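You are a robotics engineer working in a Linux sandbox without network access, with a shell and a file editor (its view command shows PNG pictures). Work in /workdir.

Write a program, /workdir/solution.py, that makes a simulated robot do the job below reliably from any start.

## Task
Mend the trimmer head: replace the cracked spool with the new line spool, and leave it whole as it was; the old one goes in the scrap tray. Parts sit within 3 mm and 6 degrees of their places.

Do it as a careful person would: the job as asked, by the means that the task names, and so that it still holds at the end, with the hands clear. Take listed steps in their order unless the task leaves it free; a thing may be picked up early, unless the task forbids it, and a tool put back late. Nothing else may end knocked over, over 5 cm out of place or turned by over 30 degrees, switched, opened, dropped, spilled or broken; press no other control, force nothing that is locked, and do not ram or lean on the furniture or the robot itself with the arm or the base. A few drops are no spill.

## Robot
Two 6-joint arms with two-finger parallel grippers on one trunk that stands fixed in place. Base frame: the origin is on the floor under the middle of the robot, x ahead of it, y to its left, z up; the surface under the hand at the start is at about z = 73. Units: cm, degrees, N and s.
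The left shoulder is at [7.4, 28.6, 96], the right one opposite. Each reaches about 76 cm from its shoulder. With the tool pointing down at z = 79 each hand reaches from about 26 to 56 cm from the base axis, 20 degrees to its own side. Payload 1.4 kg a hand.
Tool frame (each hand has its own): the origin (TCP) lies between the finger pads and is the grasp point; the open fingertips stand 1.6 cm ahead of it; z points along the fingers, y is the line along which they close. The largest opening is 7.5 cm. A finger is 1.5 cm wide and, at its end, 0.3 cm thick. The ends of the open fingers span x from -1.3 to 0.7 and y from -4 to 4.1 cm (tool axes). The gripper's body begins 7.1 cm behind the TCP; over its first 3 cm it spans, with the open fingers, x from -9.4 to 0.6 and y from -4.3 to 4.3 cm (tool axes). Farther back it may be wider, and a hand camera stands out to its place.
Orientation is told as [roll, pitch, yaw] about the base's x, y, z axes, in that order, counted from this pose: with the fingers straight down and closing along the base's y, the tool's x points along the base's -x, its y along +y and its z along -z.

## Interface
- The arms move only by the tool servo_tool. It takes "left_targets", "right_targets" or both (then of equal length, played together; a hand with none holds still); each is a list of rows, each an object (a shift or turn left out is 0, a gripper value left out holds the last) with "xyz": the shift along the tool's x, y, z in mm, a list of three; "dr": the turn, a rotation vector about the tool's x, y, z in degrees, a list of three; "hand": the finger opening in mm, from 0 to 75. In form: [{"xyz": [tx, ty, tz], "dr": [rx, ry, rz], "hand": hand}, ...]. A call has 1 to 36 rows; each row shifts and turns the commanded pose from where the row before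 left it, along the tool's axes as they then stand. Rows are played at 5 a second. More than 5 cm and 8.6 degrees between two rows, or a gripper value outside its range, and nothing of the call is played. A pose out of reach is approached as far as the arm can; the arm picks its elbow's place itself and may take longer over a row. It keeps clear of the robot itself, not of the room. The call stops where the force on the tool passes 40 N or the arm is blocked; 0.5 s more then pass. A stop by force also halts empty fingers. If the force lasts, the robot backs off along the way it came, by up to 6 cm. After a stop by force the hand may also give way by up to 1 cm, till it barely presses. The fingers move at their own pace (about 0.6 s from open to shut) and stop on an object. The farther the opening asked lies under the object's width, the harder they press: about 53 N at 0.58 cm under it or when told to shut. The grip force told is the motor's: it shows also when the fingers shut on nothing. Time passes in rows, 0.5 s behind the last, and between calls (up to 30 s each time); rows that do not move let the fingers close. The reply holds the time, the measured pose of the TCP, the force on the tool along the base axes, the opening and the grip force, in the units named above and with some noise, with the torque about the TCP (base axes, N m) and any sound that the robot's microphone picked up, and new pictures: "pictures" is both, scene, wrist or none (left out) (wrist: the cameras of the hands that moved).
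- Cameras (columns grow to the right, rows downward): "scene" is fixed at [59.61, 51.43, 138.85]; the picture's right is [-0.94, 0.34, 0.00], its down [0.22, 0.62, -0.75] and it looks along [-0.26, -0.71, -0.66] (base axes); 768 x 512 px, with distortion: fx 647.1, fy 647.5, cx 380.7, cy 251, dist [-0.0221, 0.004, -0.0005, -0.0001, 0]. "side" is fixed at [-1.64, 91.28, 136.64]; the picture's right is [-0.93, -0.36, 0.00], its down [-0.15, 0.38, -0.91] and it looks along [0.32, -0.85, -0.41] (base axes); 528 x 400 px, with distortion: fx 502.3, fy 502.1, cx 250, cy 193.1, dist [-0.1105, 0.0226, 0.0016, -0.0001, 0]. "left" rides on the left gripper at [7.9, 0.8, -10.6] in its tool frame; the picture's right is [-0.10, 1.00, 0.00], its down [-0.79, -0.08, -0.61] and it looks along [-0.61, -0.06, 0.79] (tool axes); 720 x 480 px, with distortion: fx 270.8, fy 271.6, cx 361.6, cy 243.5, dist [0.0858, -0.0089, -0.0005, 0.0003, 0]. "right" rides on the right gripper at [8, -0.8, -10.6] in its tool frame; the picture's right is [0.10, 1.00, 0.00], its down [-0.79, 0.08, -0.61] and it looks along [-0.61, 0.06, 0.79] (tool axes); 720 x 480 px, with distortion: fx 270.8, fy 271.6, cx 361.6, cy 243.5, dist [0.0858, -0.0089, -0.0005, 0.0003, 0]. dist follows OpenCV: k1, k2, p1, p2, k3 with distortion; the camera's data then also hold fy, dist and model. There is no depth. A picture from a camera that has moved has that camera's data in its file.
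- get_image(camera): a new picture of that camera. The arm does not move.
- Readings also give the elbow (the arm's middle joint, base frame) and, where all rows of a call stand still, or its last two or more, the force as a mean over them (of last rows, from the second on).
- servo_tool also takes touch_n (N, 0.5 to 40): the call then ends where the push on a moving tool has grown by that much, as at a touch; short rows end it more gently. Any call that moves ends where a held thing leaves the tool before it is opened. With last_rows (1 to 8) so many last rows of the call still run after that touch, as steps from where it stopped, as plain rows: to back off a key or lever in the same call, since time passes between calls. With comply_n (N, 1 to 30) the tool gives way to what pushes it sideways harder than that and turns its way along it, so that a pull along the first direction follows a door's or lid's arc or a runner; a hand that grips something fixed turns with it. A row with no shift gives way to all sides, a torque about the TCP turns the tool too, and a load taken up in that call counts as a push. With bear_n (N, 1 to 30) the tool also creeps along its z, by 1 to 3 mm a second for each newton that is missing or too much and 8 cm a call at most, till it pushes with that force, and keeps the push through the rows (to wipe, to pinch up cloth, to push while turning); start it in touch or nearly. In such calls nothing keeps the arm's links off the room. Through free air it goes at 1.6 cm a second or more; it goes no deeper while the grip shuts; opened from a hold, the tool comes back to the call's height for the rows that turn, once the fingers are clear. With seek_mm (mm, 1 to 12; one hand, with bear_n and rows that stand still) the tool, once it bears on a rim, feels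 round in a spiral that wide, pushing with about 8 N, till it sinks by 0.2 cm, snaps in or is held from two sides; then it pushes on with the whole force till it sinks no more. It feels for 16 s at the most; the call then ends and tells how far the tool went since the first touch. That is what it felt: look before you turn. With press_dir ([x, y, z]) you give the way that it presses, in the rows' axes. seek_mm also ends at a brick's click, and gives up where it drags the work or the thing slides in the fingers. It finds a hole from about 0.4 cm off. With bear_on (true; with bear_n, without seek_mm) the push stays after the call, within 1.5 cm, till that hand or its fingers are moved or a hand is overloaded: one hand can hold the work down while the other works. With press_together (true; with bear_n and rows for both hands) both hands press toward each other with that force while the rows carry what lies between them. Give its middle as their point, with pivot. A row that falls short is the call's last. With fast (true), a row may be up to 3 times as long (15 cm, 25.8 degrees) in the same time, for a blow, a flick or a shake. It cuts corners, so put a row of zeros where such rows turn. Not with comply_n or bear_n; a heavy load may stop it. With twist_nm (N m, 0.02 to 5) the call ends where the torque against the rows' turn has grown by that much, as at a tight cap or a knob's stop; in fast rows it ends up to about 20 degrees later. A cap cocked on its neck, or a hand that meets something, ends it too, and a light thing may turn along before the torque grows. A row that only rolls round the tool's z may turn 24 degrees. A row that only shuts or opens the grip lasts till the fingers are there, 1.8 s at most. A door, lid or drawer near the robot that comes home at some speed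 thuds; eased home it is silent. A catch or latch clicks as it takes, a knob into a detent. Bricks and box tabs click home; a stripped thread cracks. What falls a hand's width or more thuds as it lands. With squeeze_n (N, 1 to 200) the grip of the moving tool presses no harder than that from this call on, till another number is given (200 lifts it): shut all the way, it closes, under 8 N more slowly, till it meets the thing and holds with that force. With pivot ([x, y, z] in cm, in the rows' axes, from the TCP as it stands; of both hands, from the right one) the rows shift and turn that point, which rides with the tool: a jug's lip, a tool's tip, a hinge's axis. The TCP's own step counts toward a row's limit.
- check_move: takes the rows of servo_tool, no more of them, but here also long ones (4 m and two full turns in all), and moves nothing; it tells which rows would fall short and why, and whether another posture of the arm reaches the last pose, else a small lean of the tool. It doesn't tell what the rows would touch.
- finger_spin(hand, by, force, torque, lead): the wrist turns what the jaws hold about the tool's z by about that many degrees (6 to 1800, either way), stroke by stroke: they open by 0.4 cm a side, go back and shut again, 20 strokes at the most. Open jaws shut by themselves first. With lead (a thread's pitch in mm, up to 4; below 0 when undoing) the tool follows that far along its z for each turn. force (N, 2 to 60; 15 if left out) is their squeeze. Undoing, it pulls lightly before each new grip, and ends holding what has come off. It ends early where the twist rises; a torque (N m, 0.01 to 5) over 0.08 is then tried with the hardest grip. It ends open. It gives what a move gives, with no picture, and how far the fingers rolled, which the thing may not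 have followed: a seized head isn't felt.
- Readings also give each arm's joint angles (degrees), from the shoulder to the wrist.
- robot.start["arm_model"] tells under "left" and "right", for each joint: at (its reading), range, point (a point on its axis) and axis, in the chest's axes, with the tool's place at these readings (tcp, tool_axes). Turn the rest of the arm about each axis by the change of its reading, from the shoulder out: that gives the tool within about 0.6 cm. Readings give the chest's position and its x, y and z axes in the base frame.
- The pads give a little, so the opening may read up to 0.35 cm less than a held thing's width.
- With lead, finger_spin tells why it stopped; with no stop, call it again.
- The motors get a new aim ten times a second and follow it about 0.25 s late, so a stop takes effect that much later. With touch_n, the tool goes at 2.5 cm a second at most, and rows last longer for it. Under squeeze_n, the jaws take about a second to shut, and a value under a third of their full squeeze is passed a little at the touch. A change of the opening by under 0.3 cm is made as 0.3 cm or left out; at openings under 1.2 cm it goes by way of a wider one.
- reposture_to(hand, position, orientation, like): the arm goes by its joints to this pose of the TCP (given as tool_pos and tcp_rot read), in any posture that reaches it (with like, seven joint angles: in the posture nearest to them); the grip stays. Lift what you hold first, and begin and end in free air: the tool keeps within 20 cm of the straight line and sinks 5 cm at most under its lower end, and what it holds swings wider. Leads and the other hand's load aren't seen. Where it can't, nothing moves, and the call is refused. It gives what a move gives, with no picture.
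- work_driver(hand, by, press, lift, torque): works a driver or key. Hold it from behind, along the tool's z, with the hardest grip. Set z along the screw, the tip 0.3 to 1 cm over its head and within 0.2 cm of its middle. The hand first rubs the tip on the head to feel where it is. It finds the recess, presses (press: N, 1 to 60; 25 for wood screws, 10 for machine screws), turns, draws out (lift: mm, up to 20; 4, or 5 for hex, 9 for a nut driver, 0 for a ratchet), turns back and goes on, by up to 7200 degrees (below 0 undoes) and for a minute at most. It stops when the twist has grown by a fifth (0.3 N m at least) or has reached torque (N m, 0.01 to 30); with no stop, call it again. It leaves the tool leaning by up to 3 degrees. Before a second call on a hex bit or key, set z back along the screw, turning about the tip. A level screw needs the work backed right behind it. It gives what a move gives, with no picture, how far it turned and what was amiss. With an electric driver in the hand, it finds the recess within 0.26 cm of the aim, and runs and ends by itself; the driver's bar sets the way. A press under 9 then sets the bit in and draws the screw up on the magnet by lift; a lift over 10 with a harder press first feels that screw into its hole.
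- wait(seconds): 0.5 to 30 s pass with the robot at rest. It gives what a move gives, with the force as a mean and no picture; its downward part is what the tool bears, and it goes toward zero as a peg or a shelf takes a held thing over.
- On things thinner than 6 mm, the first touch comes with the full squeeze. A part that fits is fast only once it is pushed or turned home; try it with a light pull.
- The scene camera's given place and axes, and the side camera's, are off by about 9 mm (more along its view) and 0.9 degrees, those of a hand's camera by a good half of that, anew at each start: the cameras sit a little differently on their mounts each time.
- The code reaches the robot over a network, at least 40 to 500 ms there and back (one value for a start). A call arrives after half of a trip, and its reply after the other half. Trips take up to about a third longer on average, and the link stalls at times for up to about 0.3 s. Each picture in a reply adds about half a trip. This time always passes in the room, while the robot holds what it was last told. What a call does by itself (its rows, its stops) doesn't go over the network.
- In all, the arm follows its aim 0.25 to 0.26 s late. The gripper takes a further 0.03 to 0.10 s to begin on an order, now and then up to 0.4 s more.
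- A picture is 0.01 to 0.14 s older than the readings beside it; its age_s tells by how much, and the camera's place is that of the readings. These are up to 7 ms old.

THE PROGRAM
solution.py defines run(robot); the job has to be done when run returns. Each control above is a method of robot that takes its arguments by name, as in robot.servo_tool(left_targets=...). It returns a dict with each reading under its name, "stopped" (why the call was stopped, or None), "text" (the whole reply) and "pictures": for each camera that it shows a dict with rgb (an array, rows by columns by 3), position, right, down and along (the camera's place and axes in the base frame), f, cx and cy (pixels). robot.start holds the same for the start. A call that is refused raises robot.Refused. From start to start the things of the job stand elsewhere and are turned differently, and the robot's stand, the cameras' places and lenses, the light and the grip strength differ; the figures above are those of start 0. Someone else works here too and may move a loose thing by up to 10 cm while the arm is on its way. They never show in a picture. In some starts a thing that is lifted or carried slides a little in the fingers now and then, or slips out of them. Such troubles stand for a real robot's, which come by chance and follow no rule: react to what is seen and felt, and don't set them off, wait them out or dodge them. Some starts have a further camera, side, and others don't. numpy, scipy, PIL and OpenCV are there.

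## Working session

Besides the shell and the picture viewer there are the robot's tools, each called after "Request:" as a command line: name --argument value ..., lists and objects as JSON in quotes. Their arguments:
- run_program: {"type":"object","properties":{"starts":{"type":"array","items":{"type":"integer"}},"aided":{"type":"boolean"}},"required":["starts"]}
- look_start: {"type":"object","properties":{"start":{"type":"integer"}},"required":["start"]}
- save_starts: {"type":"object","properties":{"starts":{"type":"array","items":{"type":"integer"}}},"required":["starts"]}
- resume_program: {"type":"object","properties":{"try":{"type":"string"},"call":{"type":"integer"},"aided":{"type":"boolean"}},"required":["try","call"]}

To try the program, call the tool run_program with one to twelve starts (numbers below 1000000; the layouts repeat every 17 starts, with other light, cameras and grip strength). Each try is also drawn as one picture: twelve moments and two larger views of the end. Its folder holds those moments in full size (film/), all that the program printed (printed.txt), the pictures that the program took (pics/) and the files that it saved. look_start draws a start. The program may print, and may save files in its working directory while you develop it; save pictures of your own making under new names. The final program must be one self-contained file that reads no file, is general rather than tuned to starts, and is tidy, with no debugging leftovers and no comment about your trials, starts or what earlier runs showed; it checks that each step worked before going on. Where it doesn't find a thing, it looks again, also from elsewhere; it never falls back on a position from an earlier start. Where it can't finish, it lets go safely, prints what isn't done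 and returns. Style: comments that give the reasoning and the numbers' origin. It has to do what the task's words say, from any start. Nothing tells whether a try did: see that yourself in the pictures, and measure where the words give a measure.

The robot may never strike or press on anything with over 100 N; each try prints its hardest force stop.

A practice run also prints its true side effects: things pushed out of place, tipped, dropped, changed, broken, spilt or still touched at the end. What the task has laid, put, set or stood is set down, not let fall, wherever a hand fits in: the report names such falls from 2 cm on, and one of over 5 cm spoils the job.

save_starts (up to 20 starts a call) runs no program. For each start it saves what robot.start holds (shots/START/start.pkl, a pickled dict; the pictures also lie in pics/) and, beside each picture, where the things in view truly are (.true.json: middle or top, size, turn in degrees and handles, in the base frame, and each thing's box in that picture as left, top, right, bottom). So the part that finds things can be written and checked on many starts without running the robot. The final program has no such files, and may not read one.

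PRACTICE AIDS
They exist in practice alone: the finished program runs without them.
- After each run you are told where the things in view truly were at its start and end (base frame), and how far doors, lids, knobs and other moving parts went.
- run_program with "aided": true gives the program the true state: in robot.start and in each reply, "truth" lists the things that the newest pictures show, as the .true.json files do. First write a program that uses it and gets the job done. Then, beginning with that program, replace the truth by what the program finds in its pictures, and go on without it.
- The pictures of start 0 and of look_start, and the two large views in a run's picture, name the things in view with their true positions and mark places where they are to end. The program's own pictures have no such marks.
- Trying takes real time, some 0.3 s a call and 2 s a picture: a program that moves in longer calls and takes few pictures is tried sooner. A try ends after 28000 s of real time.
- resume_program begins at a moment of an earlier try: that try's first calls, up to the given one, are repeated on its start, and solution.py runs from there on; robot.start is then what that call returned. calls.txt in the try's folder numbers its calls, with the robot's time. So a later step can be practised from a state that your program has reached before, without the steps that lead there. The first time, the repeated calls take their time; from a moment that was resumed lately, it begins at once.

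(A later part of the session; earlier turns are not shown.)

Request:
run_program --starts '[300,301,302,303,304,305,306,307,308,309,310,311]'

```text
start 300: the program ran to its end; ended at 283 s after 176 calls; force stops 0; side effects: none; picture: runs/035_start300/film.png
truly, at the start (base frame, cm): trimmer head middle [23.7, 21.3, 77.4], turned -34.0 degrees; new line spool middle [38.0, 15.3, 76.2], turned -60.0 degrees; bump knob middle [23.8, 21.3, 81.8], turned -35.0 degrees; head cover middle [23.7, 21.3, 81.0], turned -34.0 degrees; scrap tray top [12.5, 49.0, 74.6], turned 134.0 degrees; trimmer head leaflet middle [39.0, 54.0, 86.3], turned -48.0 degrees; trimmer head board middle [22.2, 28.1, 73.6], turned -46.0 degrees; scrap tray middle [12.5, 49.0, 75.6], turned -46.0 degrees
truly, at the end (base frame, cm): trimmer head middle [23.8, 21.2, 77.4], turned -34.0 degrees; new line spool middle [23.9, 21.2, 79.6], turned -90.0 degrees; bump knob middle [23.9, 21.2, 81.8], turned -35.0 degrees; head cover middle [23.8, 21.2, 81.0], turned -34.0 degrees; cracked spool middle [11.6, 50.4, 76.6], turned 55.0 degrees; scrap tray top [12.5, 49.0, 74.6], turned 134.0 degrees; trimmer head leaflet middle [40.1, 54.6, 86.3], turned -48.0 degrees; scrap tray middle [12.5, 49.0, 75.6], turned -46.0 degrees; trimmer head board middle [22.2, 28.1, 73.6], turned -46.0 degrees
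The head is mended and the old spool is in the tray.

start 301: the program ran to its end; ended at 285 s after 178 calls; force stops 0; side effects: none; picture: runs/035_start301/film.png
truly, at the start (base frame, cm): trimmer head middle [29.5, -6.5, 77.4], turned -117.0 degrees; new line spool middle [26.3, -31.5, 76.2], turned -179.0 degrees; bump knob middle [29.5, -6.5, 81.8], turned -117.0 degrees; head cover middle [29.5, -6.5, 81.0], turned -117.0 degrees; scrap tray top [43.2, 15.9, 74.6], turned 88.0 degrees; trimmer head board middle [34.9, -5.7, 73.6], turned -92.0 degrees; scrap tray middle [43.2, 15.9, 75.6], turned -92.0 degrees; trimmer head leaflet middle [64.1, 0.3, 86.3], turned -91.0 degrees
truly, at the end (base frame, cm): trimmer head middle [29.5, -6.5, 77.4], turned -117.0 degrees; new line spool middle [29.5, -6.5, 79.6], turned 171.0 degrees; bump knob middle [29.5, -6.5, 81.8], turned -116.0 degrees; head cover middle [29.5, -6.5, 81.0], turned -117.0 degrees; cracked spool middle [43.4, 16.7, 76.6], turned -86.0 degrees; scrap tray top [43.2, 15.9, 74.6], turned 88.0 degrees; scrap tray middle [43.2, 15.9, 75.6], turned -92.0 degrees
The head is mended and the old spool is in the tray.

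start 302: the program ran to its end; ended at 269 s after 179 calls; force stops 0; side effects: none; picture: runs/035_start302/film.png
truly, at the start (base frame, cm): trimmer head middle [41.2, -4.7, 77.4], turned -111.0 degrees; new line spool middle [47.2, -25.5, 76.2], turned 30.0 degrees; bump knob middle [41.2, -4.7, 81.8], turned -111.0 degrees; head cover middle [41.2, -4.7, 81.0], turned -111.0 degrees; scrap tray top [53.8, 21.4, 74.6], turned 91.0 degrees; trimmer head board middle [46.5, -0.6, 73.6], turned -89.0 degrees; scrap tray middle [53.8, 21.4, 75.6], turned -89.0 degrees
truly, at the end (base frame, cm): trimmer head middle [41.2, -4.7, 77.4], turned -111.0 degrees; new line spool middle [41.3, -4.7, 79.6], turned 51.0 degrees; bump knob middle [41.3, -4.7, 81.8], turned -111.0 degrees; head cover middle [41.2, -4.7, 81.0], turned -112.0 degrees; cracked spool middle [53.1, 21.7, 76.6], turned -80.0 degrees; scrap tray top [53.8, 21.4, 74.6], turned 91.0 degrees
The head is mended and the old spool is in the tray.

start 303: the program ran to its end; ended at 283 s after 196 calls; force stops 0; side effects: none; picture: runs/035_start303/film.png
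truly, at the start (base frame, cm): trimmer head middle [34.3, -7.4, 77.4], turned -71.0 degrees; new line spool middle [35.2, -29.9, 76.2], turned 24.0 degrees; bump knob middle [34.3, -7.4, 81.8], turned -71.0 degrees; head cover middle [34.3, -7.4, 81.0], turned -71.0 degrees; scrap tray top [37.1, 17.0, 74.6], turned 91.0 degrees; scrap tray middle [37.1, 17.0, 75.6], turned -89.0 degrees; trimmer head board middle [30.1, -5.1, 73.6], turned -89.0 degrees; trimmer head leaflet middle [62.3, -14.4, 86.3], turned -93.0 degrees
truly, at the end (base frame, cm): trimmer head middle [34.3, -7.3, 77.4], turned -71.0 degrees; new line spool middle [34.3, -7.3, 79.6], turned 54.0 degrees; bump knob middle [34.2, -7.3, 81.8], turned -71.0 degrees; head cover middle [34.3, -7.3, 81.0], turned -70.0 degrees; cracked spool middle [37.2, 18.3, 76.6], turned -82.0 degrees; scrap tray top [37.1, 17.1, 74.6], turned 91.0 degrees; scrap tray middle [37.1, 17.1, 75.6], turned -89.0 degrees
Setback: there is no place in reach for the cover.
The head is mended and the old spool is in the tray.

start 304: the program ran to its end; ended at 187 s after 112 calls; force stops 0; side effects: none; picture: runs/035_start304/film.png
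truly, at the start (base frame, cm): trimmer head middle [45.8, 0.3, 77.4], turned -107.0 degrees; new line spool middle [57.9, -24.2, 76.2], turned -37.0 degrees; bump knob middle [45.8, 0.3, 81.8], turned -107.0 degrees; head cover middle [45.8, 0.3, 81.0], turned -107.0 degrees; scrap tray top [57.5, 25.4, 74.6], turned 92.0 degrees; trimmer head board middle [50.7, 3.2, 73.6], turned -88.0 degrees; scrap tray middle [57.5, 25.4, 75.6], turned -88.0 degrees
truly, at the end (base frame, cm): trimmer head middle [45.8, 0.3, 77.4], turned -107.0 degrees; new line spool middle [57.9, -24.2, 76.2], turned -37.0 degrees; bump knob middle [45.0, -28.0, 76.0], turned -107.0 degrees; head cover middle [46.9, -16.1, 75.5], turned -107.0 degrees; cracked spool middle [56.8, 25.2, 76.6], turned -87.0 degrees; scrap tray top [57.5, 25.4, 74.6], turned 92.0 degrees
Setback: no hand reaches the cracked spool and a place for it.
Giving up, as no hand reaches the cracked spool and a place for it.
Not done: the cracked spool is not in the scrap tray; the new spool is not fitted; the knob is not fitted; the cover is not fitted; the cover is not known to be fast.

start 305: the program ran to its end; ended at 280 s after 178 calls; force stops 0; side effects: none; picture: runs/035_start305/film.png
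truly, at the start (base frame, cm): trimmer head middle [30.8, -6.0, 77.4], turned -83.0 degrees; new line spool middle [30.3, -22.3, 76.2], turned -163.0 degrees; bump knob middle [30.8, -6.0, 81.8], turned -83.0 degrees; head cover middle [30.8, -6.0, 81.0], turned -83.0 degrees; scrap tray top [45.7, 15.9, 74.6], turned 90.0 degrees; trimmer head board middle [38.1, -6.1, 73.6], turned -90.0 degrees; scrap tray middle [45.7, 15.9, 75.6], turned -90.0 degrees; trimmer head leaflet middle [68.3, 0.3, 86.3], turned -90.0 degrees
truly, at the end (base frame, cm): trimmer head middle [30.8, -6.0, 77.4], turned -83.0 degrees; new line spool middle [30.9, -6.0, 79.6], turned -153.0 degrees; bump knob middle [30.8, -6.0, 81.8], turned -83.0 degrees; head cover middle [30.8, -6.0, 81.0], turned -83.0 degrees; cracked spool middle [45.5, 17.0, 76.6], turned -63.0 degrees; scrap tray top [45.7, 15.9, 74.6], turned 90.0 degrees; scrap tray middle [45.7, 15.9, 75.6], turned -90.0 degrees
The head is mended and the old spool is in the tray.

start 306: the program ran to its end; ended at 311 s after 205 calls; force stops 0; side effects: none; picture: runs/035_start306/film.png
truly, at the start (base frame, cm): trimmer head middle [47.6, -9.0, 77.4], turned -103.0 degrees; new line spool middle [33.1, -26.4, 76.2], turned -163.0 degrees; bump knob middle [47.6, -9.0, 81.8], turned -103.0 degrees; head cover middle [47.6, -9.0, 81.0], turned -103.0 degrees; scrap tray top [48.5, 8.5, 74.6], turned 91.0 degrees; trimmer head board middle [41.5, -13.7, 73.6], turned -89.0 degrees; scrap tray middle [48.5, 8.5, 75.6], turned -89.0 degrees; trimmer head leaflet middle [70.0, -5.1, 86.3], turned -92.0 degrees
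truly, at the end (base frame, cm): trimmer head middle [47.6, -9.0, 77.4], turned -103.0 degrees; new line spool middle [47.7, -9.0, 79.6], turned -153.0 degrees; bump knob middle [47.7, -9.0, 81.8], turned -103.0 degrees; head cover middle [47.6, -9.0, 81.0], turned -103.0 degrees; cracked spool middle [47.6, 9.9, 76.6], turned -93.0 degrees; scrap tray top [48.5, 8.5, 74.6], turned 91.0 degrees; trimmer head board middle [41.5, -13.7, 73.6], turned -89.0 degrees
The head is mended and the old spool is in the tray.

start 307: the program ran to its end; ended at 270 s after 179 calls; force stops 0; side effects: none; picture: runs/035_start307/film.png
truly, at the start (base frame, cm): trimmer head middle [44.9, 8.3, 77.4], turned -49.0 degrees; new line spool middle [42.5, -7.9, 76.2], turned 105.0 degrees; bump knob middle [44.9, 8.3, 81.8], turned -49.0 degrees; head cover middle [44.9, 8.3, 81.0], turned -49.0 degrees; scrap tray top [52.9, 26.9, 74.6], turned 88.0 degrees; trimmer head board middle [44.8, 5.1, 73.6], turned -92.0 degrees; scrap tray middle [52.9, 26.9, 75.6], turned -92.0 degrees
truly, at the end (base frame, cm): trimmer head middle [44.9, 8.3, 77.4], turned -49.0 degrees; new line spool middle [44.9, 8.4, 79.6], turned 125.0 degrees; bump knob middle [45.0, 8.4, 81.8], turned -42.0 degrees; head cover middle [44.9, 8.3, 81.0], turned -49.0 degrees; cracked spool middle [52.8, 27.5, 76.6], turned -39.0 degrees; scrap tray top [52.9, 26.9, 74.6], turned 88.0 degrees; scrap tray middle [52.9, 26.9, 75.6], turned -92.0 degrees
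Setback: the knob was not where it had been.
The head is mended and the old spool is in the tray.

start 308: the program ran to its end; ended at 274 s after 185 calls; force stops 0; side effects: none; picture: runs/035_start308/film.png
truly, at the start (base frame, cm): trimmer head middle [36.8, -5.1, 77.4], turned -87.0 degrees; new line spool middle [36.4, -28.3, 76.2], turned 142.0 degrees; bump knob middle [36.8, -5.1, 81.8], turned -87.0 degrees; head cover middle [36.8, -5.1, 81.0], turned -87.0 degrees; scrap tray top [47.0, 14.4, 74.6], turned 90.0 degrees; trimmer head board middle [39.5, -7.6, 73.6], turned -90.0 degrees; scrap tray middle [47.0, 14.4, 75.6], turned -90.0 degrees; trimmer head leaflet middle [70.6, -7.2, 86.3], turned -96.0 degrees
truly, at the end (base frame, cm): trimmer head middle [36.8, -5.1, 77.4], turned -87.0 degrees; new line spool middle [36.8, -5.0, 79.6], turned 162.0 degrees; bump knob middle [36.8, -5.1, 81.8], turned -91.0 degrees; head cover middle [36.8, -5.1, 81.0], turned -87.0 degrees; cracked spool middle [46.6, 14.6, 76.6], turned -76.0 degrees; scrap tray top [47.0, 14.4, 74.6], turned 90.0 degrees
Setback: the new spool was not where it had been.
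The head is mended and the old spool is in the tray.

start 309: the program ran to its end; ended at 418 s after 214 calls; force stops 0; side effects: none; picture: runs/035_start309/film.png
truly, at the start (base frame, cm): trimmer head middle [47.0, -13.2, 77.4], turned -93.0 degrees; new line spool middle [42.9, -33.8, 76.2], turned 79.0 degrees; bump knob middle [47.0, -13.2, 81.8], turned -93.0 degrees; head cover middle [47.0, -13.2, 81.0], turned -93.0 degrees; scrap tray top [53.8, 15.3, 74.6], turned 92.0 degrees; trimmer head board middle [46.9, -6.8, 73.6], turned -88.0 degrees; scrap tray middle [53.8, 15.3, 75.6], turned -88.0 degrees
truly, at the end (base frame, cm): trimmer head middle [47.0, -13.2, 77.4], turned -93.0 degrees; new line spool middle [47.0, -13.2, 79.6], turned 139.0 degrees; bump knob middle [47.1, -13.1, 81.8], turned -93.0 degrees; head cover middle [47.0, -13.2, 81.0], turned -94.0 degrees; cracked spool middle [53.1, 15.1, 76.6], turned -78.0 degrees; scrap tray top [53.8, 15.4, 74.6], turned 92.0 degrees
Setback: the cracked spool slipped from the fingers.
The head is mended and the old spool is in the tray.

start 310: the program ran to its end; ended at 333 s after 176 calls; force stops 0; side effects: none; picture: runs/035_start310/film.png
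truly, at the start (base frame, cm): trimmer head middle [35.9, -2.2, 77.4], turned -109.0 degrees; new line spool middle [35.0, -21.1, 76.2], turned -143.0 degrees; bump knob middle [35.9, -2.2, 81.8], turned -109.0 degrees; head cover middle [35.9, -2.2, 81.0], turned -109.0 degrees; scrap tray top [49.3, 16.7, 74.6], turned 88.0 degrees; trimmer head board middle [41.0, -5.0, 73.6], turned -92.0 degrees; scrap tray middle [49.3, 16.7, 75.6], turned -92.0 degrees; trimmer head leaflet middle [71.5, -1.8, 86.3], turned -89.0 degrees
truly, at the end (base frame, cm): trimmer head middle [35.9, -2.2, 77.4], turned -109.0 degrees; new line spool middle [35.9, -2.2, 79.6], turned -123.0 degrees; bump knob middle [35.9, -2.2, 81.8], turned -109.0 degrees; head cover middle [35.9, -2.2, 81.0], turned -109.0 degrees; cracked spool middle [49.2, 17.0, 76.6], turned -90.0 degrees; scrap tray top [49.3, 16.7, 74.6], turned 88.0 degrees
The head is mended and the old spool is in the tray.

start 311: the program ran to its end; ended at 293 s after 185 calls; force stops 0; side effects: none; picture: runs/035_start311/film.png
truly, at the start (base frame, cm): trimmer head middle [44.9, 0.3, 77.4], turned -113.0 degrees; new line spool middle [42.9, -24.6, 76.2], turned -166.0 degrees; bump knob middle [44.9, 0.3, 81.8], turned -113.0 degrees; head cover middle [44.9, 0.3, 81.0], turned -113.0 degrees; scrap tray top [57.9, 21.7, 74.6], turned 89.0 degrees; trimmer head board middle [49.9, -0.2, 73.6], turned -91.0 degrees; scrap tray middle [57.9, 21.7, 75.6], turned -91.0 degrees
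truly, at the end (base frame, cm): trimmer head middle [44.9, 0.3, 77.4], turned -113.0 degrees; new line spool middle [44.9, 0.3, 79.6], turned -147.0 degrees; bump knob middle [44.9, 0.3, 81.8], turned -115.0 degrees; head cover middle [44.9, 0.3, 81.0], turned -104.0 degrees; cracked spool middle [57.4, 21.6, 76.6], turned -92.0 degrees; scrap tray top [57.9, 21.7, 74.6], turned 89.0 degrees
Setback: the cover was not where it had been.
The head is mended and the old spool is in the tray.
```

```bash
cd /workdir/dev; wc -l p1_vision.py p2_hand.py p3_job.py; cat p3_job.py
```

```text
  517 p1_vision.py
  214 p2_hand.py
  694 p3_job.py
 1425 total


# ---------------------------------------------------------------- the job

AS_FOUND = ['housing', 'cracked spool', 'knob', 'cover']
MENDED = ['housing', 'new spool', 'knob', 'cover']
# The height over its seat at which a part is 0.5 cm short of its first guide, and so has to be lined up: the
# housing's rim guides the spool, the spool's hub the knob, and the knob the cover (heights from OUTLINES).
ENTRY = {'new spool': 3.5, 'knob': 2.3, 'cover': 3.4}
# The grips to choose from. Leaning outward adds reach, and keeps the pads flat on an upright wall.
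YAWS, LEANS = np.arange(-120, 121, 10), np.arange(-20, 31, 5)
POSES = (about(2, YAWS) @ about(1, -LEANS)[:, None] @ DOWN).reshape(-1, 3, 3)
OUT_OF_REACH = 1000.  # a cost that no sum of lesser drawbacks comes up to
MAP = level_grid(1.)
# Discs that cover the ground round an arm, outward and back along the slab's edge: (bearing, distance, radius).
SWEEP = [(bearing, 38, 18) for bearing in range(-50, 101, 30)] + [(bearing, 21, 10) for bearing in (80, 40, 0, -40)]


class Tray:
    radius, height = 9.2, TRAY_RIM  # the circle round its rounded corners, for keeping clear of it

    def __init__(self, xy, yaw, z):
        self.foot, self.axes = at_height(xy, z), about(2, yaw)

    def holds(self, body):
        """Whether the body lies flat within the rim, give or take 1 cm for the tray's coarser fit."""
        inside = np.abs((body.foot - self.foot) @ self.axes)[:2] < TRAY_HALF - body.radius + 1
        return inside.all() and angle(body.axis, UP) < 10


class Job:
    def __init__(self, robot):
        self.robot = robot
        self.hands = [Hand(robot, 'left'), Hand(robot, 'right')]
        self.things = {}  # the loose parts by name, and under 'housing' the head with all that sits in it
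        self.tray = None
        self.wood = np.zeros(MAP.shape[:2], bool)  # where the board was last seen bare
        self.turned = {'cover': 0., 'knob': 0.}  # these two are to end facing the way they did
        self.astray = None  # a part that has left the fingers and has not been seen at rest yet
        self.head_seen_by = None
        self.lookouts = []
        self.surveyed = self.swept = self.scrapped = self.latched = False
        self.regrip = False  # the part in hand lies badly and has to go by way of the board
        self.squeeze = 30  # enough to draw the cover off its catches, and well short of the full 53 N

    @property
    def head(self):
        return self.things['housing']

    def seat(self, name):
        return self.head.foot + SEAT[name] * UP

    def place_of(self, name):
        """The part as a body of its own, whether it lies loose or sits in the head."""
        return self.things.get(name) or Body([name], self.seat(name))

    def raised(self, name):
        """Whether the part is in or on the head. The lowest seat lies 3.4 cm over the board."""
        return self.place_of(name).foot[2] > self.head.foot[2] + 2

    # ------------------------------------------------------------ finding things

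    def others(self, view, name=None):
        """All known bodies but the named one: they may hide it or show behind it."""
        bodies = [body for key, body in self.things.items() if key != name]
        return bodies + ([view.hand.carried()] if view.hand and view.hand.held else [])

    def guesses(self, view, name):
        """Poses to fit from: where the thing was, wherever its colour shows, and where it may have fallen."""
        known = self.things.get(name)
        names = known.names if known else AS_FOUND if name == 'housing' else [name]
        if known:
            yield Body(names, known.foot, known.axis)
        if name == self.astray:
            yield Body(names, self.seat(name))
        places = likely_places(view, names, self.others(view, name))
        yield from (Body(names, foot) for foot in places)
        if name == self.astray and view.hand:
            for way in ring(0, 1, 8):
                # Perched on the head: a spool lies flat on the rim, while knob and cover hang outward from what
                # they should have gone over. Either way the middle is about 8.5 cm up.
                axis = unit(UP + (0 if 'spool' in name else .5) * way)
                yield Body(names, self.head.foot + 8.5 * UP + 1.4 * way - axis * known.height / 2, axis)
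                # Leaning on something by about 22 degrees, and so lifted along the ray on which it was spotted.
                for foot in places[:2]:
                    lift = (view.pos - foot) * .37 * known.radius / (view.pos[2] - view.floor)
                    yield Body(names, foot + lift, unit(UP + .4 * way))
        if name == self.astray == 'cracked spool':
            # Its colour does not stand out from the steel, so the tray's floor is tried all over.
            for x in (-2.2, 0, 2.2):
                for y in (-.9, .9):
                    yield Body(names, self.tray.foot + self.tray.axes @ [x, y, TRAY_FLOOR])
        if known:  # a fit draws in from about 1 cm, so this ring widens it to 2.5 cm
            yield from (Body(names, foot, known.axis) for foot in ring(known.foot, 1.6, 6))

    def detect(self, view, name):
        """The thing as this picture shows it, or None."""
        known, others = self.things.get(name), self.others(view, name)
        best, best_edges = None, 0.
        for body in self.guesses(view, name):
            if view.hand:
                edges = fit(view, body, others, 2., 8. if name == self.astray else 3., 18)
            else:  # from afar a picture tells little about height and tilt
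                edges = fit(view, body, others, (3, 3, .3), 1., 6)
            colours, in_view = colour_match(view, body, others)
            trace('detect', view=view, body=body, others=others, edges=edges, colours=colours, in_view=in_view)
            # The less likely the place, the better the fit has to be: the leaflet has drawings of the parts.
            # 15 cm is what someone may move a thing, plus the errors of two cameras.
            moved = np.linalg.norm(body.foot - known.foot) if known else np.inf
            least = .4 if moved < 1 else .5 if moved < 15 else .65
            # Nothing lies below the bench, 1.2 cm under the board. Heights err by 0.5 cm plus 4 % of the range.
            sunk = view.floor - body.foot[2] > 1.7 + .04 * np.linalg.norm(body.foot - view.pos)
            if edges > max(best_edges, least) and colours > .55 and in_view > .1 and not sunk:
                best, best_edges = body, edges
            if best_edges > .75:
                break
        return best

    def sight(self, view, name):
        """Notes where a picture shows the thing. False if it doesn't show it."""
        body, hand = self.detect(view, name), view.hand
        if body is None:
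            return False
        self.things[name] = body
        if name == 'housing':
            self.head_seen_by = hand
        if not hand:
            body.axis = UP
            return True
        # What is low and tilts no more than the hand may be off (6 degrees at first) stands flat on the board.
        flat = body.foot[2] < hand.floor + 2.5 and angle(body.axis, UP) < (5 if hand.levelled else 9)
        if flat or name == 'housing':
            hand.level_by(view, body)
            if abs(body.foot[2] - hand.floor) < 1.5 or name == 'housing':
                hand.floor = body.foot[2]
        self.chart(view)
        return True

    def sight_tray(self, view):
        """Likewise for the tray. The fixed cameras have more in view that could pass for one."""
        score, xy, yaw = find_tray(view, self.others(view))
        trace('tray', view=view, score=score, xy=xy, yaw=yaw, others=self.others(view))
        found = score > (.6 if view.hand else .72)
        if found:
            self.tray = Tray(xy, yaw, view.floor)
        return found

    def chart(self, view):
        """Notes where the board is bare. Rays flatter than 30 degrees would put it too far off, and what
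        looks dull or black may only lie in the arm's shadow, so neither changes the map."""
        ground = at_height(MAP, view.floor)
        shown = in_sight(view, ground, self.others(view))
        shown &= np.linalg.norm(ground - view.pos, axis=-1) < 2 * (view.pos[2] - view.floor)
        seen = view.colour_at(ground)
        self.wood = np.where(shown & ~np.isin(seen, (DULL, BLACK)), seen == WOOD, self.wood)

    def fixed_views(self):
        for camera in ('scene', 'side'):
            if camera in self.robot.start['pictures']:
                yield View(self.robot.get_image(camera=camera)['pictures'][camera])

    def look_at(self, hand, middle, radius, height):
        """A picture of a disc, from the place at that height over the board which shows the most of it."""
        # The camera looks outward, and the leaflet stands beyond the board, so all places are short of the disc.
        out = apart(middle, hand.base)
        tcp = np.array([[hand.around(hand.bearing(middle) + np.degrees(aside / out), max(out - back, 20), 0)]
                        for aside in range(-18, 19, 6) for back in (2, 8, 14, 20)])
        poses = hand.upright(YAWS) if hand.held else POSES
        tcp = at_height(tcp, hand.floor + height).repeat(len(poses), 1)
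        tcp[..., 2] += self.headroom(tcp[:, :, None] + hand.corners() @ poses.transpose(0, 2, 1)).max(-1).clip(0)
        disc = np.vstack([ring(middle, share * radius, 10) for share in (.2, .6, 1)])
        cost = hand.strain(tcp, poses) / 2 - 15 * hand.would_show(tcp, poses, disc)
        cost += np.linalg.norm(tcp - middle, axis=-1) / 8 + apart(tcp, hand.tcp) / 30
        cost += OUT_OF_REACH * ~hand.reaches(tcp, poses, 2.)
        cost += 2 * sum(apart(tcp, tried) < 5 for tried in self.lookouts)  # the same look would fail the same way
        i, k = np.unravel_index(cost.argmin(), cost.shape)
        self.lookouts.append(tcp[i, k])
        trace('lookout', tcp=tcp[i, k], rpy=Rotation.from_matrix(poses[k] @ DOWN).as_euler('xyz', degrees=True), middle=middle, cost=cost[i, k])
        self.travel(hand, tcp[i, k], poses[k])
        return self.check_load(hand)

    def sweep(self):
        """Pictures of the ground in reach. A hand with a load does it alone, so as not to be sent to rest.
        The board is 80 cm long and has the head near its middle, so the arms need not stray farther than that."""
        for hand in [h for h in self.hands if h.held] or self.hands:
            for bearing, distance, radius in SWEEP:
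                middle = hand.around(np.sign(hand.base[1]) * bearing, distance, hand.floor)
                if 'housing' not in self.things or apart(middle, self.head.foot) < 45:
                    yield self.look_at(hand, middle, radius, 23)

    def outlooks(self, hand, thing):
        """Pictures from ever more places, for a thing that is not where it was thought to be."""
        if hand and thing:
            yield self.look_at(hand, thing.foot, thing.radius + 10, 19)
        yield from self.fixed_views()
        yield from self.sweep()
        yield from self.fixed_views()  # the arms stand elsewhere by now

    def search(self, name, hand):
        print(f'Looking for the {name} from elsewhere.')
        for view in self.outlooks(hand, self.things.get(name)):
            if self.sight(view, name):
                return view
        raise GiveUp(f'the {name} was not found')

    def search_tray(self, hand):
        print('Looking for the tray from elsewhere.')
        if not any(self.sight_tray(view) for view in self.outlooks(hand, self.tray)):
            raise GiveUp('the scrap tray was not found')

    def refind(self, view, name, leeway):
        """Sights a thing under the hand. If it is off by more than leeway, the way to it is planned anew."""
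        was = self.things[name].foot
        if not self.sight(view, name):
            self.withdraw(view.hand)
            self.search(name, view.hand)
            raise Setback(f'the {name} was not under the hand')
        if apart(self.things[name].foot, was) > leeway:
            raise Setback(f'the {name} was not where it had been')

    def survey(self):
        """Finds head, new spool and tray before anything is taken apart."""
        views = [*(hand.view() for hand in self.hands), *self.fixed_views()]
        for name in ('housing', 'new spool'):
            if not any(self.sight(view, name) for view in views):
                self.search(name, None)
        # A look at the head from high up shows the bare board on both sides of it.
        hand = min(self.hands, key=lambda h: apart(self.head.foot, h.base))
        overview = self.look_at(hand, self.head.foot, 24, 23)
        if not self.sight(overview, 'housing'):
            self.search('housing', hand)
        if not any(self.sight_tray(view) for view in [overview] + views):
            self.search_tray(hand)
        self.surveyed = True

    def check_load(self, hand):
        """A new picture, and from it how the part lies in the fingers now."""
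        view = hand.view()
        if not hand.held:
            return view
        # First where it was, then wherever it can have slid between the pads, which are 1.5 cm wide.
        tries = [((0, 0, 0), .3, 3., 6)] + [((x, 0, z), 1., 10., 16) for z in (0, 1.2) for x in (0, -1.2, 1.2)]
        best, best_edges = hand.carried(), .35
        for offset, *leeway in tries:
            body = hand.carried()
            body.foot += hand.R @ offset
            edges = fit(view, body, list(self.things.values()), *leeway)
            trace('held', view=view, body=body, others=list(self.things.values()), edges=edges)
            if edges > best_edges:
                best, best_edges = body, edges
            if edges > .6:
                break
        hand.hold(best)
        return view

    def settle(self, hand):
        """Finds out how the part that was let go, or has slipped, has come to rest."""
        name, view = self.astray, hand.view()
        if not self.sight(view, name):
            view = self.search(name, hand)
        if view.hand and np.linalg.norm(self.things[name].foot - self.seat(name)) < 3:
            # Both are fitted afresh, each allowing for the other. The fits are good to 0.4 cm and 1.5 degrees at
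            # worst, while a part that has caught on its guide stands 1 cm or more too high.
            if self.sight(view, 'housing') and self.sight(view, name):
                part, stack = self.things[name], self.head.names + [name]
                trace('settle', off=part.foot - self.seat(name), tilt=angle(part.axis, UP))
                seated = np.linalg.norm(part.foot - self.seat(name)) < .6 and angle(part.axis, UP) < 4
                if seated and stack in (MENDED[:len(stack)], AS_FOUND[:len(stack)]):
                    del self.things[name]
                    self.things['housing'] = Body(stack, self.head.foot)
        elif name == 'cracked spool':
            self.sight_tray(view)
< truncated lines 278-387 >
...---------- moving

    def fly(self, hand, tcp, R):
        """Up and over, no higher than the things under the way make necessary, as height costs reach."""
        ways = []
        for bulge in (0, 6):  # a way that bows outward may pass round the slab's corner instead of over it
            points, poses = hand.arc(tcp, R, bulge)
            swept = points[:, None] + hand.corners() @ poses.transpose(0, 2, 1)
            # 5.6 cm clears the tallest loose part, wherever someone may have put it in the meantime.
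            rise = np.maximum(self.headroom(swept), hand.floor + 5.6 - swept[..., 2]).max(1)
            points[:, 2] = np.maximum(points[:, 2], (points[:, 2] + rise).max())
            ways.append((points[:, 2].mean() + bulge / 5 + 5 * (~hand.reaches(points, poses, .5)).any(), points, poses))
        _, points, poses = min(ways, key=lambda way: way[0])
        if points[0, 2] > hand.tcp[2] + .3:
            hand.move(points[0], hand.R, step=2.)
        hand.follow(zip(points[1:], poses[1:]))

    def rest(self, hand):
        """Out to the hand's own side, high over the slab's end, where it hides nothing and is in no way."""
        if not hand.resting:
            bearing = 40 * np.sign(hand.base[1])
            self.fly(hand, hand.around(bearing, 25, 99), about(2, bearing) @ about(1, -5) @ DOWN)
            hand.resting = True

    def travel(self, hand, tcp, R):
        """One hand works at a time, so the other is sent to rest first."""
        self.rest(self.hands[hand is self.hands[0]])
        self.fly(hand, tcp, R)

    def withdraw(self, hand):
        """Straight up till the fingertips, or the load, are clear of everything near them.
        The first 3 cm go slowly, as that is how far a part runs in its guide."""
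        tip = hand.carried().foot if hand.held else hand.tcp + 1.6 * hand.R[:, 2]
        rise = max(self.headroom(ring(tip, 4, 8)).max(), hand.floor + 8 - tip[2])
        if rise > .5:
            hand.shift(min(rise, 3), step=.4)
        if rise > 3:
            hand.shift(rise - 3, step=1.5)

    def carry(self, hand, foot, turn):
        R = hand.upright(turn)
        self.travel(hand, foot - R @ hand.held.foot, R)
        return self.check_load(hand)

    # ------------------------------------------------------------ handling the parts

    def grip_pose(self, name, R):
        part = self.place_of(name)
        R = turn_onto(UP, part.axis) @ R
        return part.foot + GRIPS[name][0] * part.axis - PAD * R[:, 2], R

    def approach(self, name, goal):
        """Brings the open fingers of the better hand round the part, with two looks on the way in."""
        key = name if name in self.things else 'housing'
        hand, R = self.choose_grip(name, goal)
        tcp, axes = self.grip_pose(name, R)
        # Over the board the first look is from farther back, to take in a part that has been moved.
        self.travel(hand, tcp - (6 if self.raised(name) else 10) * axes[:, 2], axes)
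        hand.open(GRIPS[name][2])
        self.refind(hand.view(), key, 5)
        (tcp, axes), axis = self.grip_pose(name, R), self.place_of(name).axis
        hand.move(tcp + (hand.tcp[2] - 1 - tcp[2]) * axis, axes, step=2.)
        hand.move(tcp + 3 * axis, axes)
        self.refind(hand.view(), key, 1)
        # Each move starts from the measured pose, so the shorter they get, the less the soft joints leave over.
        (tcp, axes), axis = self.grip_pose(name, R), self.place_of(name).axis
        hand.move(tcp + 2 * axis, axes)
        hand.move(tcp + UP, axes, step=.5)
        trace('near', hand=hand, tcp=tcp)
        if hand.lower(hand.tcp[2] - tcp[2], force=8) and hand.tcp[2] > tcp[2] + .5:
            raise Setback(f'the fingers met something on the way down to the {name}')
        return hand

    def take_out(self, name):
        """Strikes the part from the loose things, or else from the top of the head."""
        if not self.things.pop(name, None):
            self.things['housing'] = Body(self.head.names[:-1], self.head.foot)

    def pick(self, name, goal):
        hand = self.approach(name, goal)
        hand.close(self.squeeze)
        trace('closed', hand=hand, name=name)
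        if abs(hand.opening - GRIPS[name][1]) > .4:
            raise Setback(f'the fingers shut to {hand.opening} cm, which is not the width of the {name}')
        hand.hold(self.place_of(name))
        # The pads have drawn the part to their middle and set its wall along them.
        hand.held.foot[1] = hand.held.axis[1] = 0
        hand.held.axis = unit(hand.held.axis)
        hand.gripped_as = hand.R
        self.take_out(name)
        self.scrapped &= name != 'cracked spool'
        self.astray = None
        self.withdraw(hand)
        self.chart(self.check_load(hand))
        return hand

    def let_go(self, hand, turn):
        """Opens on a part that is borne, rises and looks how it stands."""
        name = self.astray = hand.held.name
        self.things[name], self.regrip = hand.carried(), False
        if name in self.turned:
            self.turned[name] += turn
        hand.open(GRIPS[name][2])
        self.withdraw(hand)
        self.settle(hand)

    def set_down(self, hand, foot, turn):
        """Lowers the load till it is borne, which may be up to 2.5 cm under the height that was reckoned."""
        def over():
            return hand.carried().foot[2] - foot[2]

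        hand.bring_foot(foot + (over() - .5) * UP, turn)
        hand.bring_foot(foot + 4.5 * UP, turn)  # still over the tray's rim and any loose part
        borne = hand.lower(over() + 2.5)
        if borne and over() > 1:  # friction can pass for a touch, but not for one twice as hard
            borne = hand.lower(over() + 2.5, force=12)
        trace('down', hand=hand, foot=foot, borne=borne)
        if not borne or over() > 1.6:
            self.wood[apart(MAP, foot) < 3] = False
            raise Setback(f'the {hand.held.name} did not come to rest at the height of its place')
        self.let_go(hand, turn)

    def park(self, hand, foot, turn):
        foot = at_height(foot, hand.floor)
        self.carry(hand, foot + 6 * UP, turn)
        self.set_down(hand, foot, turn)

    def scrap(self, hand):
        """Looks at the tray from beside it, as the spool would hide it from above, and sets the spool in."""
        if not self.sight_tray(self.look_at(hand, self.tray.foot + TRAY_RIM * UP, 12, 15)):
            self.search_tray(hand)
            raise Setback('the tray was not beside the hand')
        kind, foot, turn = self.choose_place(hand, 'tray')
        if kind == 'board':
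            self.park(hand, foot, turn)
            return
        # If enough of the rim shows past the spool, the view from close over it is the better one.
        if self.sight_tray(self.carry(hand, foot - 8 * hand.upright(turn)[:, 2], turn)):
            kind, foot, turn = self.choose_place(hand, 'tray')
        if kind == 'tray':
            self.set_down(hand, foot, turn)

    def insert(self, hand, turn):
        """Lines the part up with the housing, both seen in the same pictures, and lowers it in."""
        name = hand.held.name
        if self.head_seen_by is not hand:  # the arms disagree about its place, and the load would hide half of it
            self.refind(self.look_at(hand, self.head.foot + 3 * UP, 10, 15), 'housing', 6)
        view = self.carry(hand, self.head.foot + (self.head.height + 1.5) * UP, turn)
        for looks in range(6):
            self.refind(view, 'housing', 1 if looks else 5)
            part, seat = hand.carried(), self.seat(name)
            off = apart(part.foot, seat)
            trace('align', hand=hand, part=part, seat=seat)
            if looks and off < .3 and angle(part.axis, UP) < 1.5:  # so short a way is left to the joints' readings
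                break
            hand.bring_foot(at_height(seat, part.foot[2] if off > 1.5 else seat[2] + ENTRY[name] + .8), turn)
            view = self.check_load(hand)
        for height in (.4, 0.):  # two small steps downward take up the joints' backlash of about 0.3 cm
            hand.bring_foot(seat + (ENTRY[name] + height) * UP, turn, step=.2)
        trace('entry', hand=hand, seat=seat)
        hand.lower(ENTRY[name] + 1.2)
        if hand.carried().foot[2] > seat[2] + .4:  # it may only be rubbing in its guide
            hand.lower(hand.carried().foot[2] - seat[2] + 1.2, force=10)
        self.check_load(hand)
        trace('seat', hand=hand, seat=seat)
        if hand.carried().foot[2] > seat[2] + .5:
            self.regrip = True
            raise Setback(f'the {name} stopped short of its seat')
        self.let_go(hand, turn)

    def latch(self):
        """Presses the cover home with the open fingertips on its shoulder, and tries it with a light pull."""
        hand = self.approach('cover', None)
        z = hand.tcp[2]
        for force in (25, 32):  # push fits take 30 N at most, and the arm stops at 40
            hand.lower(4, force)
            trace('pressed', hand=hand)
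            hand.shift(z + .3 - hand.tcp[2])
            # The arm gives 1 cm for 14 N, so 0.8 cm pulls on a latched cover with about 10 N, and a weak grip
            # slides before the catches yield. A loose cover just comes along, for under 2 N.
            hand.close(10)
            before = hand.force[2]
            hand.shift(.8)
            fast = before - hand.force[2] > 5
            trace('pull', rise=0, pull=before - hand.force[2], opening=hand.opening)
            hand.shift(-.8)
            hand.open(WIDE_OPEN)
            if fast:
                break
        # The cover counts as loose until a picture shows that the pull has left it in its seat.
        cover = self.place_of('cover')
        self.take_out('cover')
        self.things['cover'], self.astray = cover, 'cover'
        self.withdraw(hand)
        self.settle(hand)
        self.latched = fast and self.head.names == MENDED
        if not self.latched:
            raise Setback('the cover does not hold yet')

    # ------------------------------------------------------------ the order of things

    def transfer(self, name, goal):
        """Takes the part to its goal, or to the board if that is the better way there."""
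        hand = next((h for h in self.hands if h.held), None) or self.pick(name, goal)
        kind, foot, turn = self.choose_place(hand, goal)
        if kind == 'housing':
            self.insert(hand, turn)
        elif kind == 'tray':
            self.scrap(hand)
        else:
            self.park(hand, foot, turn)

    def in_the_way(self, name):
        """Whether a loose part overlaps the head, the tray or another part by more than the errors of sight."""
        if name == 'housing' or (name == 'cracked spool' and self.scrapped):
            return False
        part = self.things[name]
        return any(apart(part.foot, other.foot) < part.radius + other.radius - 1.5
                   for other in (*self.things.values(), self.tray) if other is not part)

    def next_part(self):
        """The part that has to be moved next, or None if all are in their places."""
        stack = self.head.names
        for hand in self.hands:
            if hand.held:
                return hand.held.name
        fallen = [name for name in self.things if self.in_the_way(name)]
        if fallen:
            self.regrip = True
            return fallen[-1]  # the things are listed as they came to rest, so this one lies on top
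        if stack != MENDED[:len(stack)]:
            return stack[-1]
        if not self.scrapped:
            return 'cracked spool'
        return MENDED[len(stack)] if stack != MENDED else None

    def next_step(self):
        name, stack = self.next_part(), self.head.names
        if name is None:
            self.latch()
        elif name == 'cracked spool':
            self.transfer(name, 'tray')
        else:
            due = self.scrapped and stack + [name] == MENDED[:len(stack) + 1]
            self.transfer(name, 'housing' if due and not self.regrip else 'board')

    def recover(self):
        """After a setback: clear of the work, with open fingers unless they hold a part."""
        for hand in self.hands:
            if not hand.resting:
                if not hand.held:
                    hand.open(WIDE_OPEN)
                self.withdraw(hand)
                if self.astray:
                    self.settle(hand)

    def mend(self):
        setbacks = 0  # since the last step that worked
        for _ in range(30):  # the job takes 7 steps if nothing goes amiss and one hand reaches all
            try:
                if setbacks:
                    self.recover()
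                if not self.surveyed:
                    self.survey()
                self.next_step()
                setbacks = 0
            except Setback as setback:
                print(f'Setback: {setback}.')
                setbacks += 1
                if isinstance(setback, Slip):  # the search begins under the hand, and the next grip is firmer
                    name = self.astray = setback.part.name
                    self.things[name] = Body([name], at_height(setback.part.foot, self.head.foot[2]))
                    self.squeeze, self.regrip = 45, False
            if self.latched:
                return
            if setbacks > 8:  # a moved part and a slip together cause half as many; to go on would only do harm
                break
        raise GiveUp('the setbacks do not end')

    def stand_down(self):
        """Sets down whatever is still held, and takes both hands away from the work."""
        for hand in sorted(self.hands, key=lambda h: not h.held):
            with suppress(Setback, GiveUp):
                if hand.held:
                    self.transfer(hand.held.name, 'board')
            with suppress(Setback):
                if hand.held:  # no free place was reached, so it goes straight down till something bears it
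                    hand.lower(hand.carried().foot[2] - hand.floor + 2.5)
            with suppress(Setback):
                if not hand.resting:
                    hand.open(WIDE_OPEN)
                    self.withdraw(hand)
                    self.rest(hand)

    def undone(self):
        stack = self.head.names if 'housing' in self.things else AS_FOUND
        tasks = {'the cracked spool is not in the scrap tray': self.scrapped}
        for count, name in enumerate(MENDED[1:], 2):
            tasks[f'the {name} is not fitted'] = stack[:count] == MENDED[:count]
        tasks['the cover is not known to be fast'] = self.latched
        return [task for task, done in tasks.items() if not done]


def run(robot):
    job = Job(robot)
    try:
        job.mend()
    except GiveUp as reason:
        print(f'Giving up, as {reason}.')
    finally:
        job.stand_down()
        undone = job.undone()
        print(f'Not done: {"; ".join(undone)}.' if undone else 'The head is mended and the old spool is in the tray.')
```

```bash
cd /workdir/dev; sed -n 272,392p p3_job.py
```

```text
            self.sight_tray(view)
            self.scrapped = self.tray.holds(self.things[name])
        self.astray = None

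    # ------------------------------------------------------------ planning
    # Costs only rank the choices. One unit is a small drawback, as in Hand.strain.

    def headroom(self, points, skip=()):
        """How far each point would have to rise to pass 1.5 cm over all that lies within 2 cm of it."""
        top = np.where(from_slab(points) < 2, SLAB_HIGH[2], 0.)
        for name, body in {**self.things, 'tray': self.tray}.items():
            if body and name not in skip:
                top = np.maximum(top, (apart(points, body.foot) < body.radius + 2) * (body.foot[2] + body.height))
        return top + 1.5 - points[..., 2]

    def effort(self, hand, name, feet, poses, skip=()):
        """The cost of holding the part at each of these feet (rows) in each of these poses (columns)."""
        height, _, opening = GRIPS[name]
        tcp = feet[:, None] + height * UP - PAD * poses[:, :, 2]
        cost = hand.strain(tcp, poses)
        # The hand also has to come in from behind, and to rise till its load would clear the head. The two arms
        # disagree about a place by up to 4 cm, so that much reach to spare is worth something.
        stations = tcp, tcp - 6 * poses[:, :, 2], at_height(tcp, BOARD_Z + 15.5)
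        for spare, penalty in ((.5, OUT_OF_REACH), (2., 4.), (4., 1.5)):
            cost += penalty * ~np.all([hand.reaches(at, poses, spare) for at in stations], 0)
        # The camera trails the fingers, so next to the slab the hand has to turn or lean inward to see its work.
        eyes, ground = tcp + 5 * UP + poses @ EYE, at_height(feet, hand.floor)[:, None]
        cost += 3 * sum(behind_slab(eyes, ground + way) for way in ring(0, 6, 8))
        corners = tcp[:, :, None] + hand.outline(opening) @ poses.transpose(0, 2, 1)
        return cost + 5 * self.headroom(corners, (name, *skip)).max(-1).clip(0)

    def spots(self, name):
        """Places on the board with bare wood all round the part, and a cost for the cramped and the far ones."""
        radius, from_head = Body([name], UP).radius, apart(MAP, self.head.foot)
        bare = cv2.morphologyEx(self.wood.astype(np.uint8), cv2.MORPH_CLOSE, np.ones((2, 2)))
        _, patches = cv2.connectedComponents(bare)
        bare &= np.isin(patches, patches[from_head < 12])  # wood that does not join up with the head's is no board
        gap = np.minimum(cv2.distanceTransform(bare, cv2.DIST_L2, 5), from_slab(MAP) - 2) - radius
        for body in (*self.things.values(), self.tray):
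            gap = np.minimum(gap, apart(MAP, body.foot) - body.radius - radius)
        free = (gap > (1 if self.swept else 2))[::2, ::2]  # the map's error, which a look from all sides lessens
        cost = (5 - gap).clip(0) ** 2 / 2 + from_head / 15
        return at_height(MAP[::2, ::2][free], self.head.foot[2]), cost[::2, ::2][free]

    def places(self, name, goal):
        """Where the part may go next, as a list of (kind, feet, costs). On the way to head or tray the board
        is a halfway house, from which either hand can go on: one may not reach both ends."""
        feet, cost = self.spots(name)
        if goal == 'board':
            return [('board', feet, cost)]
        if goal == 'housing':
            aims, aim_cost = self.seat(name)[None], np.zeros(1)
        else:  # all of these leave 1.7 cm between spool and rim; the slab may overhang one end of the tray
            offsets = np.array([(x, y, TRAY_FLOOR) for x in (-1.5, 0, 1.5) for y in (-.5, 0, .5)])
            aims = self.tray.foot + offsets @ self.tray.axes.T
            aim_cost = (offsets[:, :2] != 0).sum(1) + 3 * (8 - from_slab(aims)).clip(0)
        shape, onward = (-1, len(LEANS), len(YAWS)), []
        for hand in self.hands:
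            up = self.effort(hand, name, feet, POSES).reshape(shape).min(2)
            down = (self.effort(hand, name, aims, POSES, [goal]) + aim_cost[:, None]).reshape(shape).min((0, 2))
            onward.append((up + down).min(1))
        return [(goal, aims, aim_cost), ('board', feet, cost + 6 + np.min(onward, 0))]

    def turn_cost(self, name, turn):
        return np.abs(self.turned[name] + turn) / 4 if name in self.turned else np.abs(turn) / 200

    def no_way(self, reason):
        """Breaks off a step that has no plan. The first time, a better look at everything may yet give one."""
        if self.swept:
            raise GiveUp(reason)
        self.swept = True
        for view in self.sweep():
            for name in list(self.things):
                self.sight(view, name)
            self.chart(view)
        raise Setback(reason)

    def choose_grip(self, name, goal):
        """The hand and its orientation for taking the part up. The lean has to suit both ends of the way."""
        part, places = self.place_of(name), self.places(name, goal) if goal else []
        poses, skip = turn_onto(UP, part.axis) @ POSES, ['housing'] * int(self.raised(name))
        options = []
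        for hand in self.hands:
            cost = self.effort(hand, name, part.foot[None], poses, skip).reshape(len(LEANS), -1) + 2 * hand.resting
            if places:
                there = np.vstack([self.effort(hand, name, feet, POSES, [kind]) + extra[:, None]
                                   for kind, feet, extra in places]).min(0, initial=OUT_OF_REACH)
                cost += (there.reshape(len(LEANS), 1, -1) + self.turn_cost(name, YAWS - YAWS[:, None])).min(2)
            options.append((cost.min(), hand, POSES[cost.argmin()]))
        cost, hand, R = min(options, key=lambda option: option[0])
        trace('grip', name=name, hand=hand, R=R, cost=cost)
        if cost >= OUT_OF_REACH:
            self.no_way(f'no hand reaches the {name} and a place for it')
        return hand, R

    def choose_place(self, hand, goal):
        """Kind of place, foot and turn about the vertical for the part in this hand."""
        name, options = hand.held.name, []
        for kind, feet, extra in self.places(name, goal):
            if len(feet):
                cost = self.effort(hand, name, feet, hand.upright(YAWS), [kind])
                cost += extra[:, None] + self.turn_cost(name, YAWS)
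                i, k = np.unravel_index(cost.argmin(), cost.shape)
                options.append((cost[i, k], kind, feet[i], YAWS[k]))
        best = min(options, key=lambda option: option[0], default=[OUT_OF_REACH])
        trace('place', best=best, job=self)
        if best[0] >= OUT_OF_REACH:
            self.no_way(f'there is no place in reach for the {name}')
        return best[1:]

    # ------------------------------------------------------------ moving

    def fly(self, hand, tcp, R):
        """Up and over, no higher than the things under the way make necessary, as height costs reach."""
        ways = []
        for bulge in (0, 6):  # a way that bows outward may pass round the slab's corner instead of over it
            points, poses = hand.arc(tcp, R, bulge)
            swept = points[:, None] + hand.corners() @ poses.transpose(0, 2, 1)
            # 5.6 cm clears the tallest loose part, wherever someone may have put it in the meantime.
            rise = np.maximum(self.headroom(swept), hand.floor + 5.6 - swept[..., 2]).max(1)
            points[:, 2] = np.maximum(points[:, 2], (points[:, 2] + rise).max())
```

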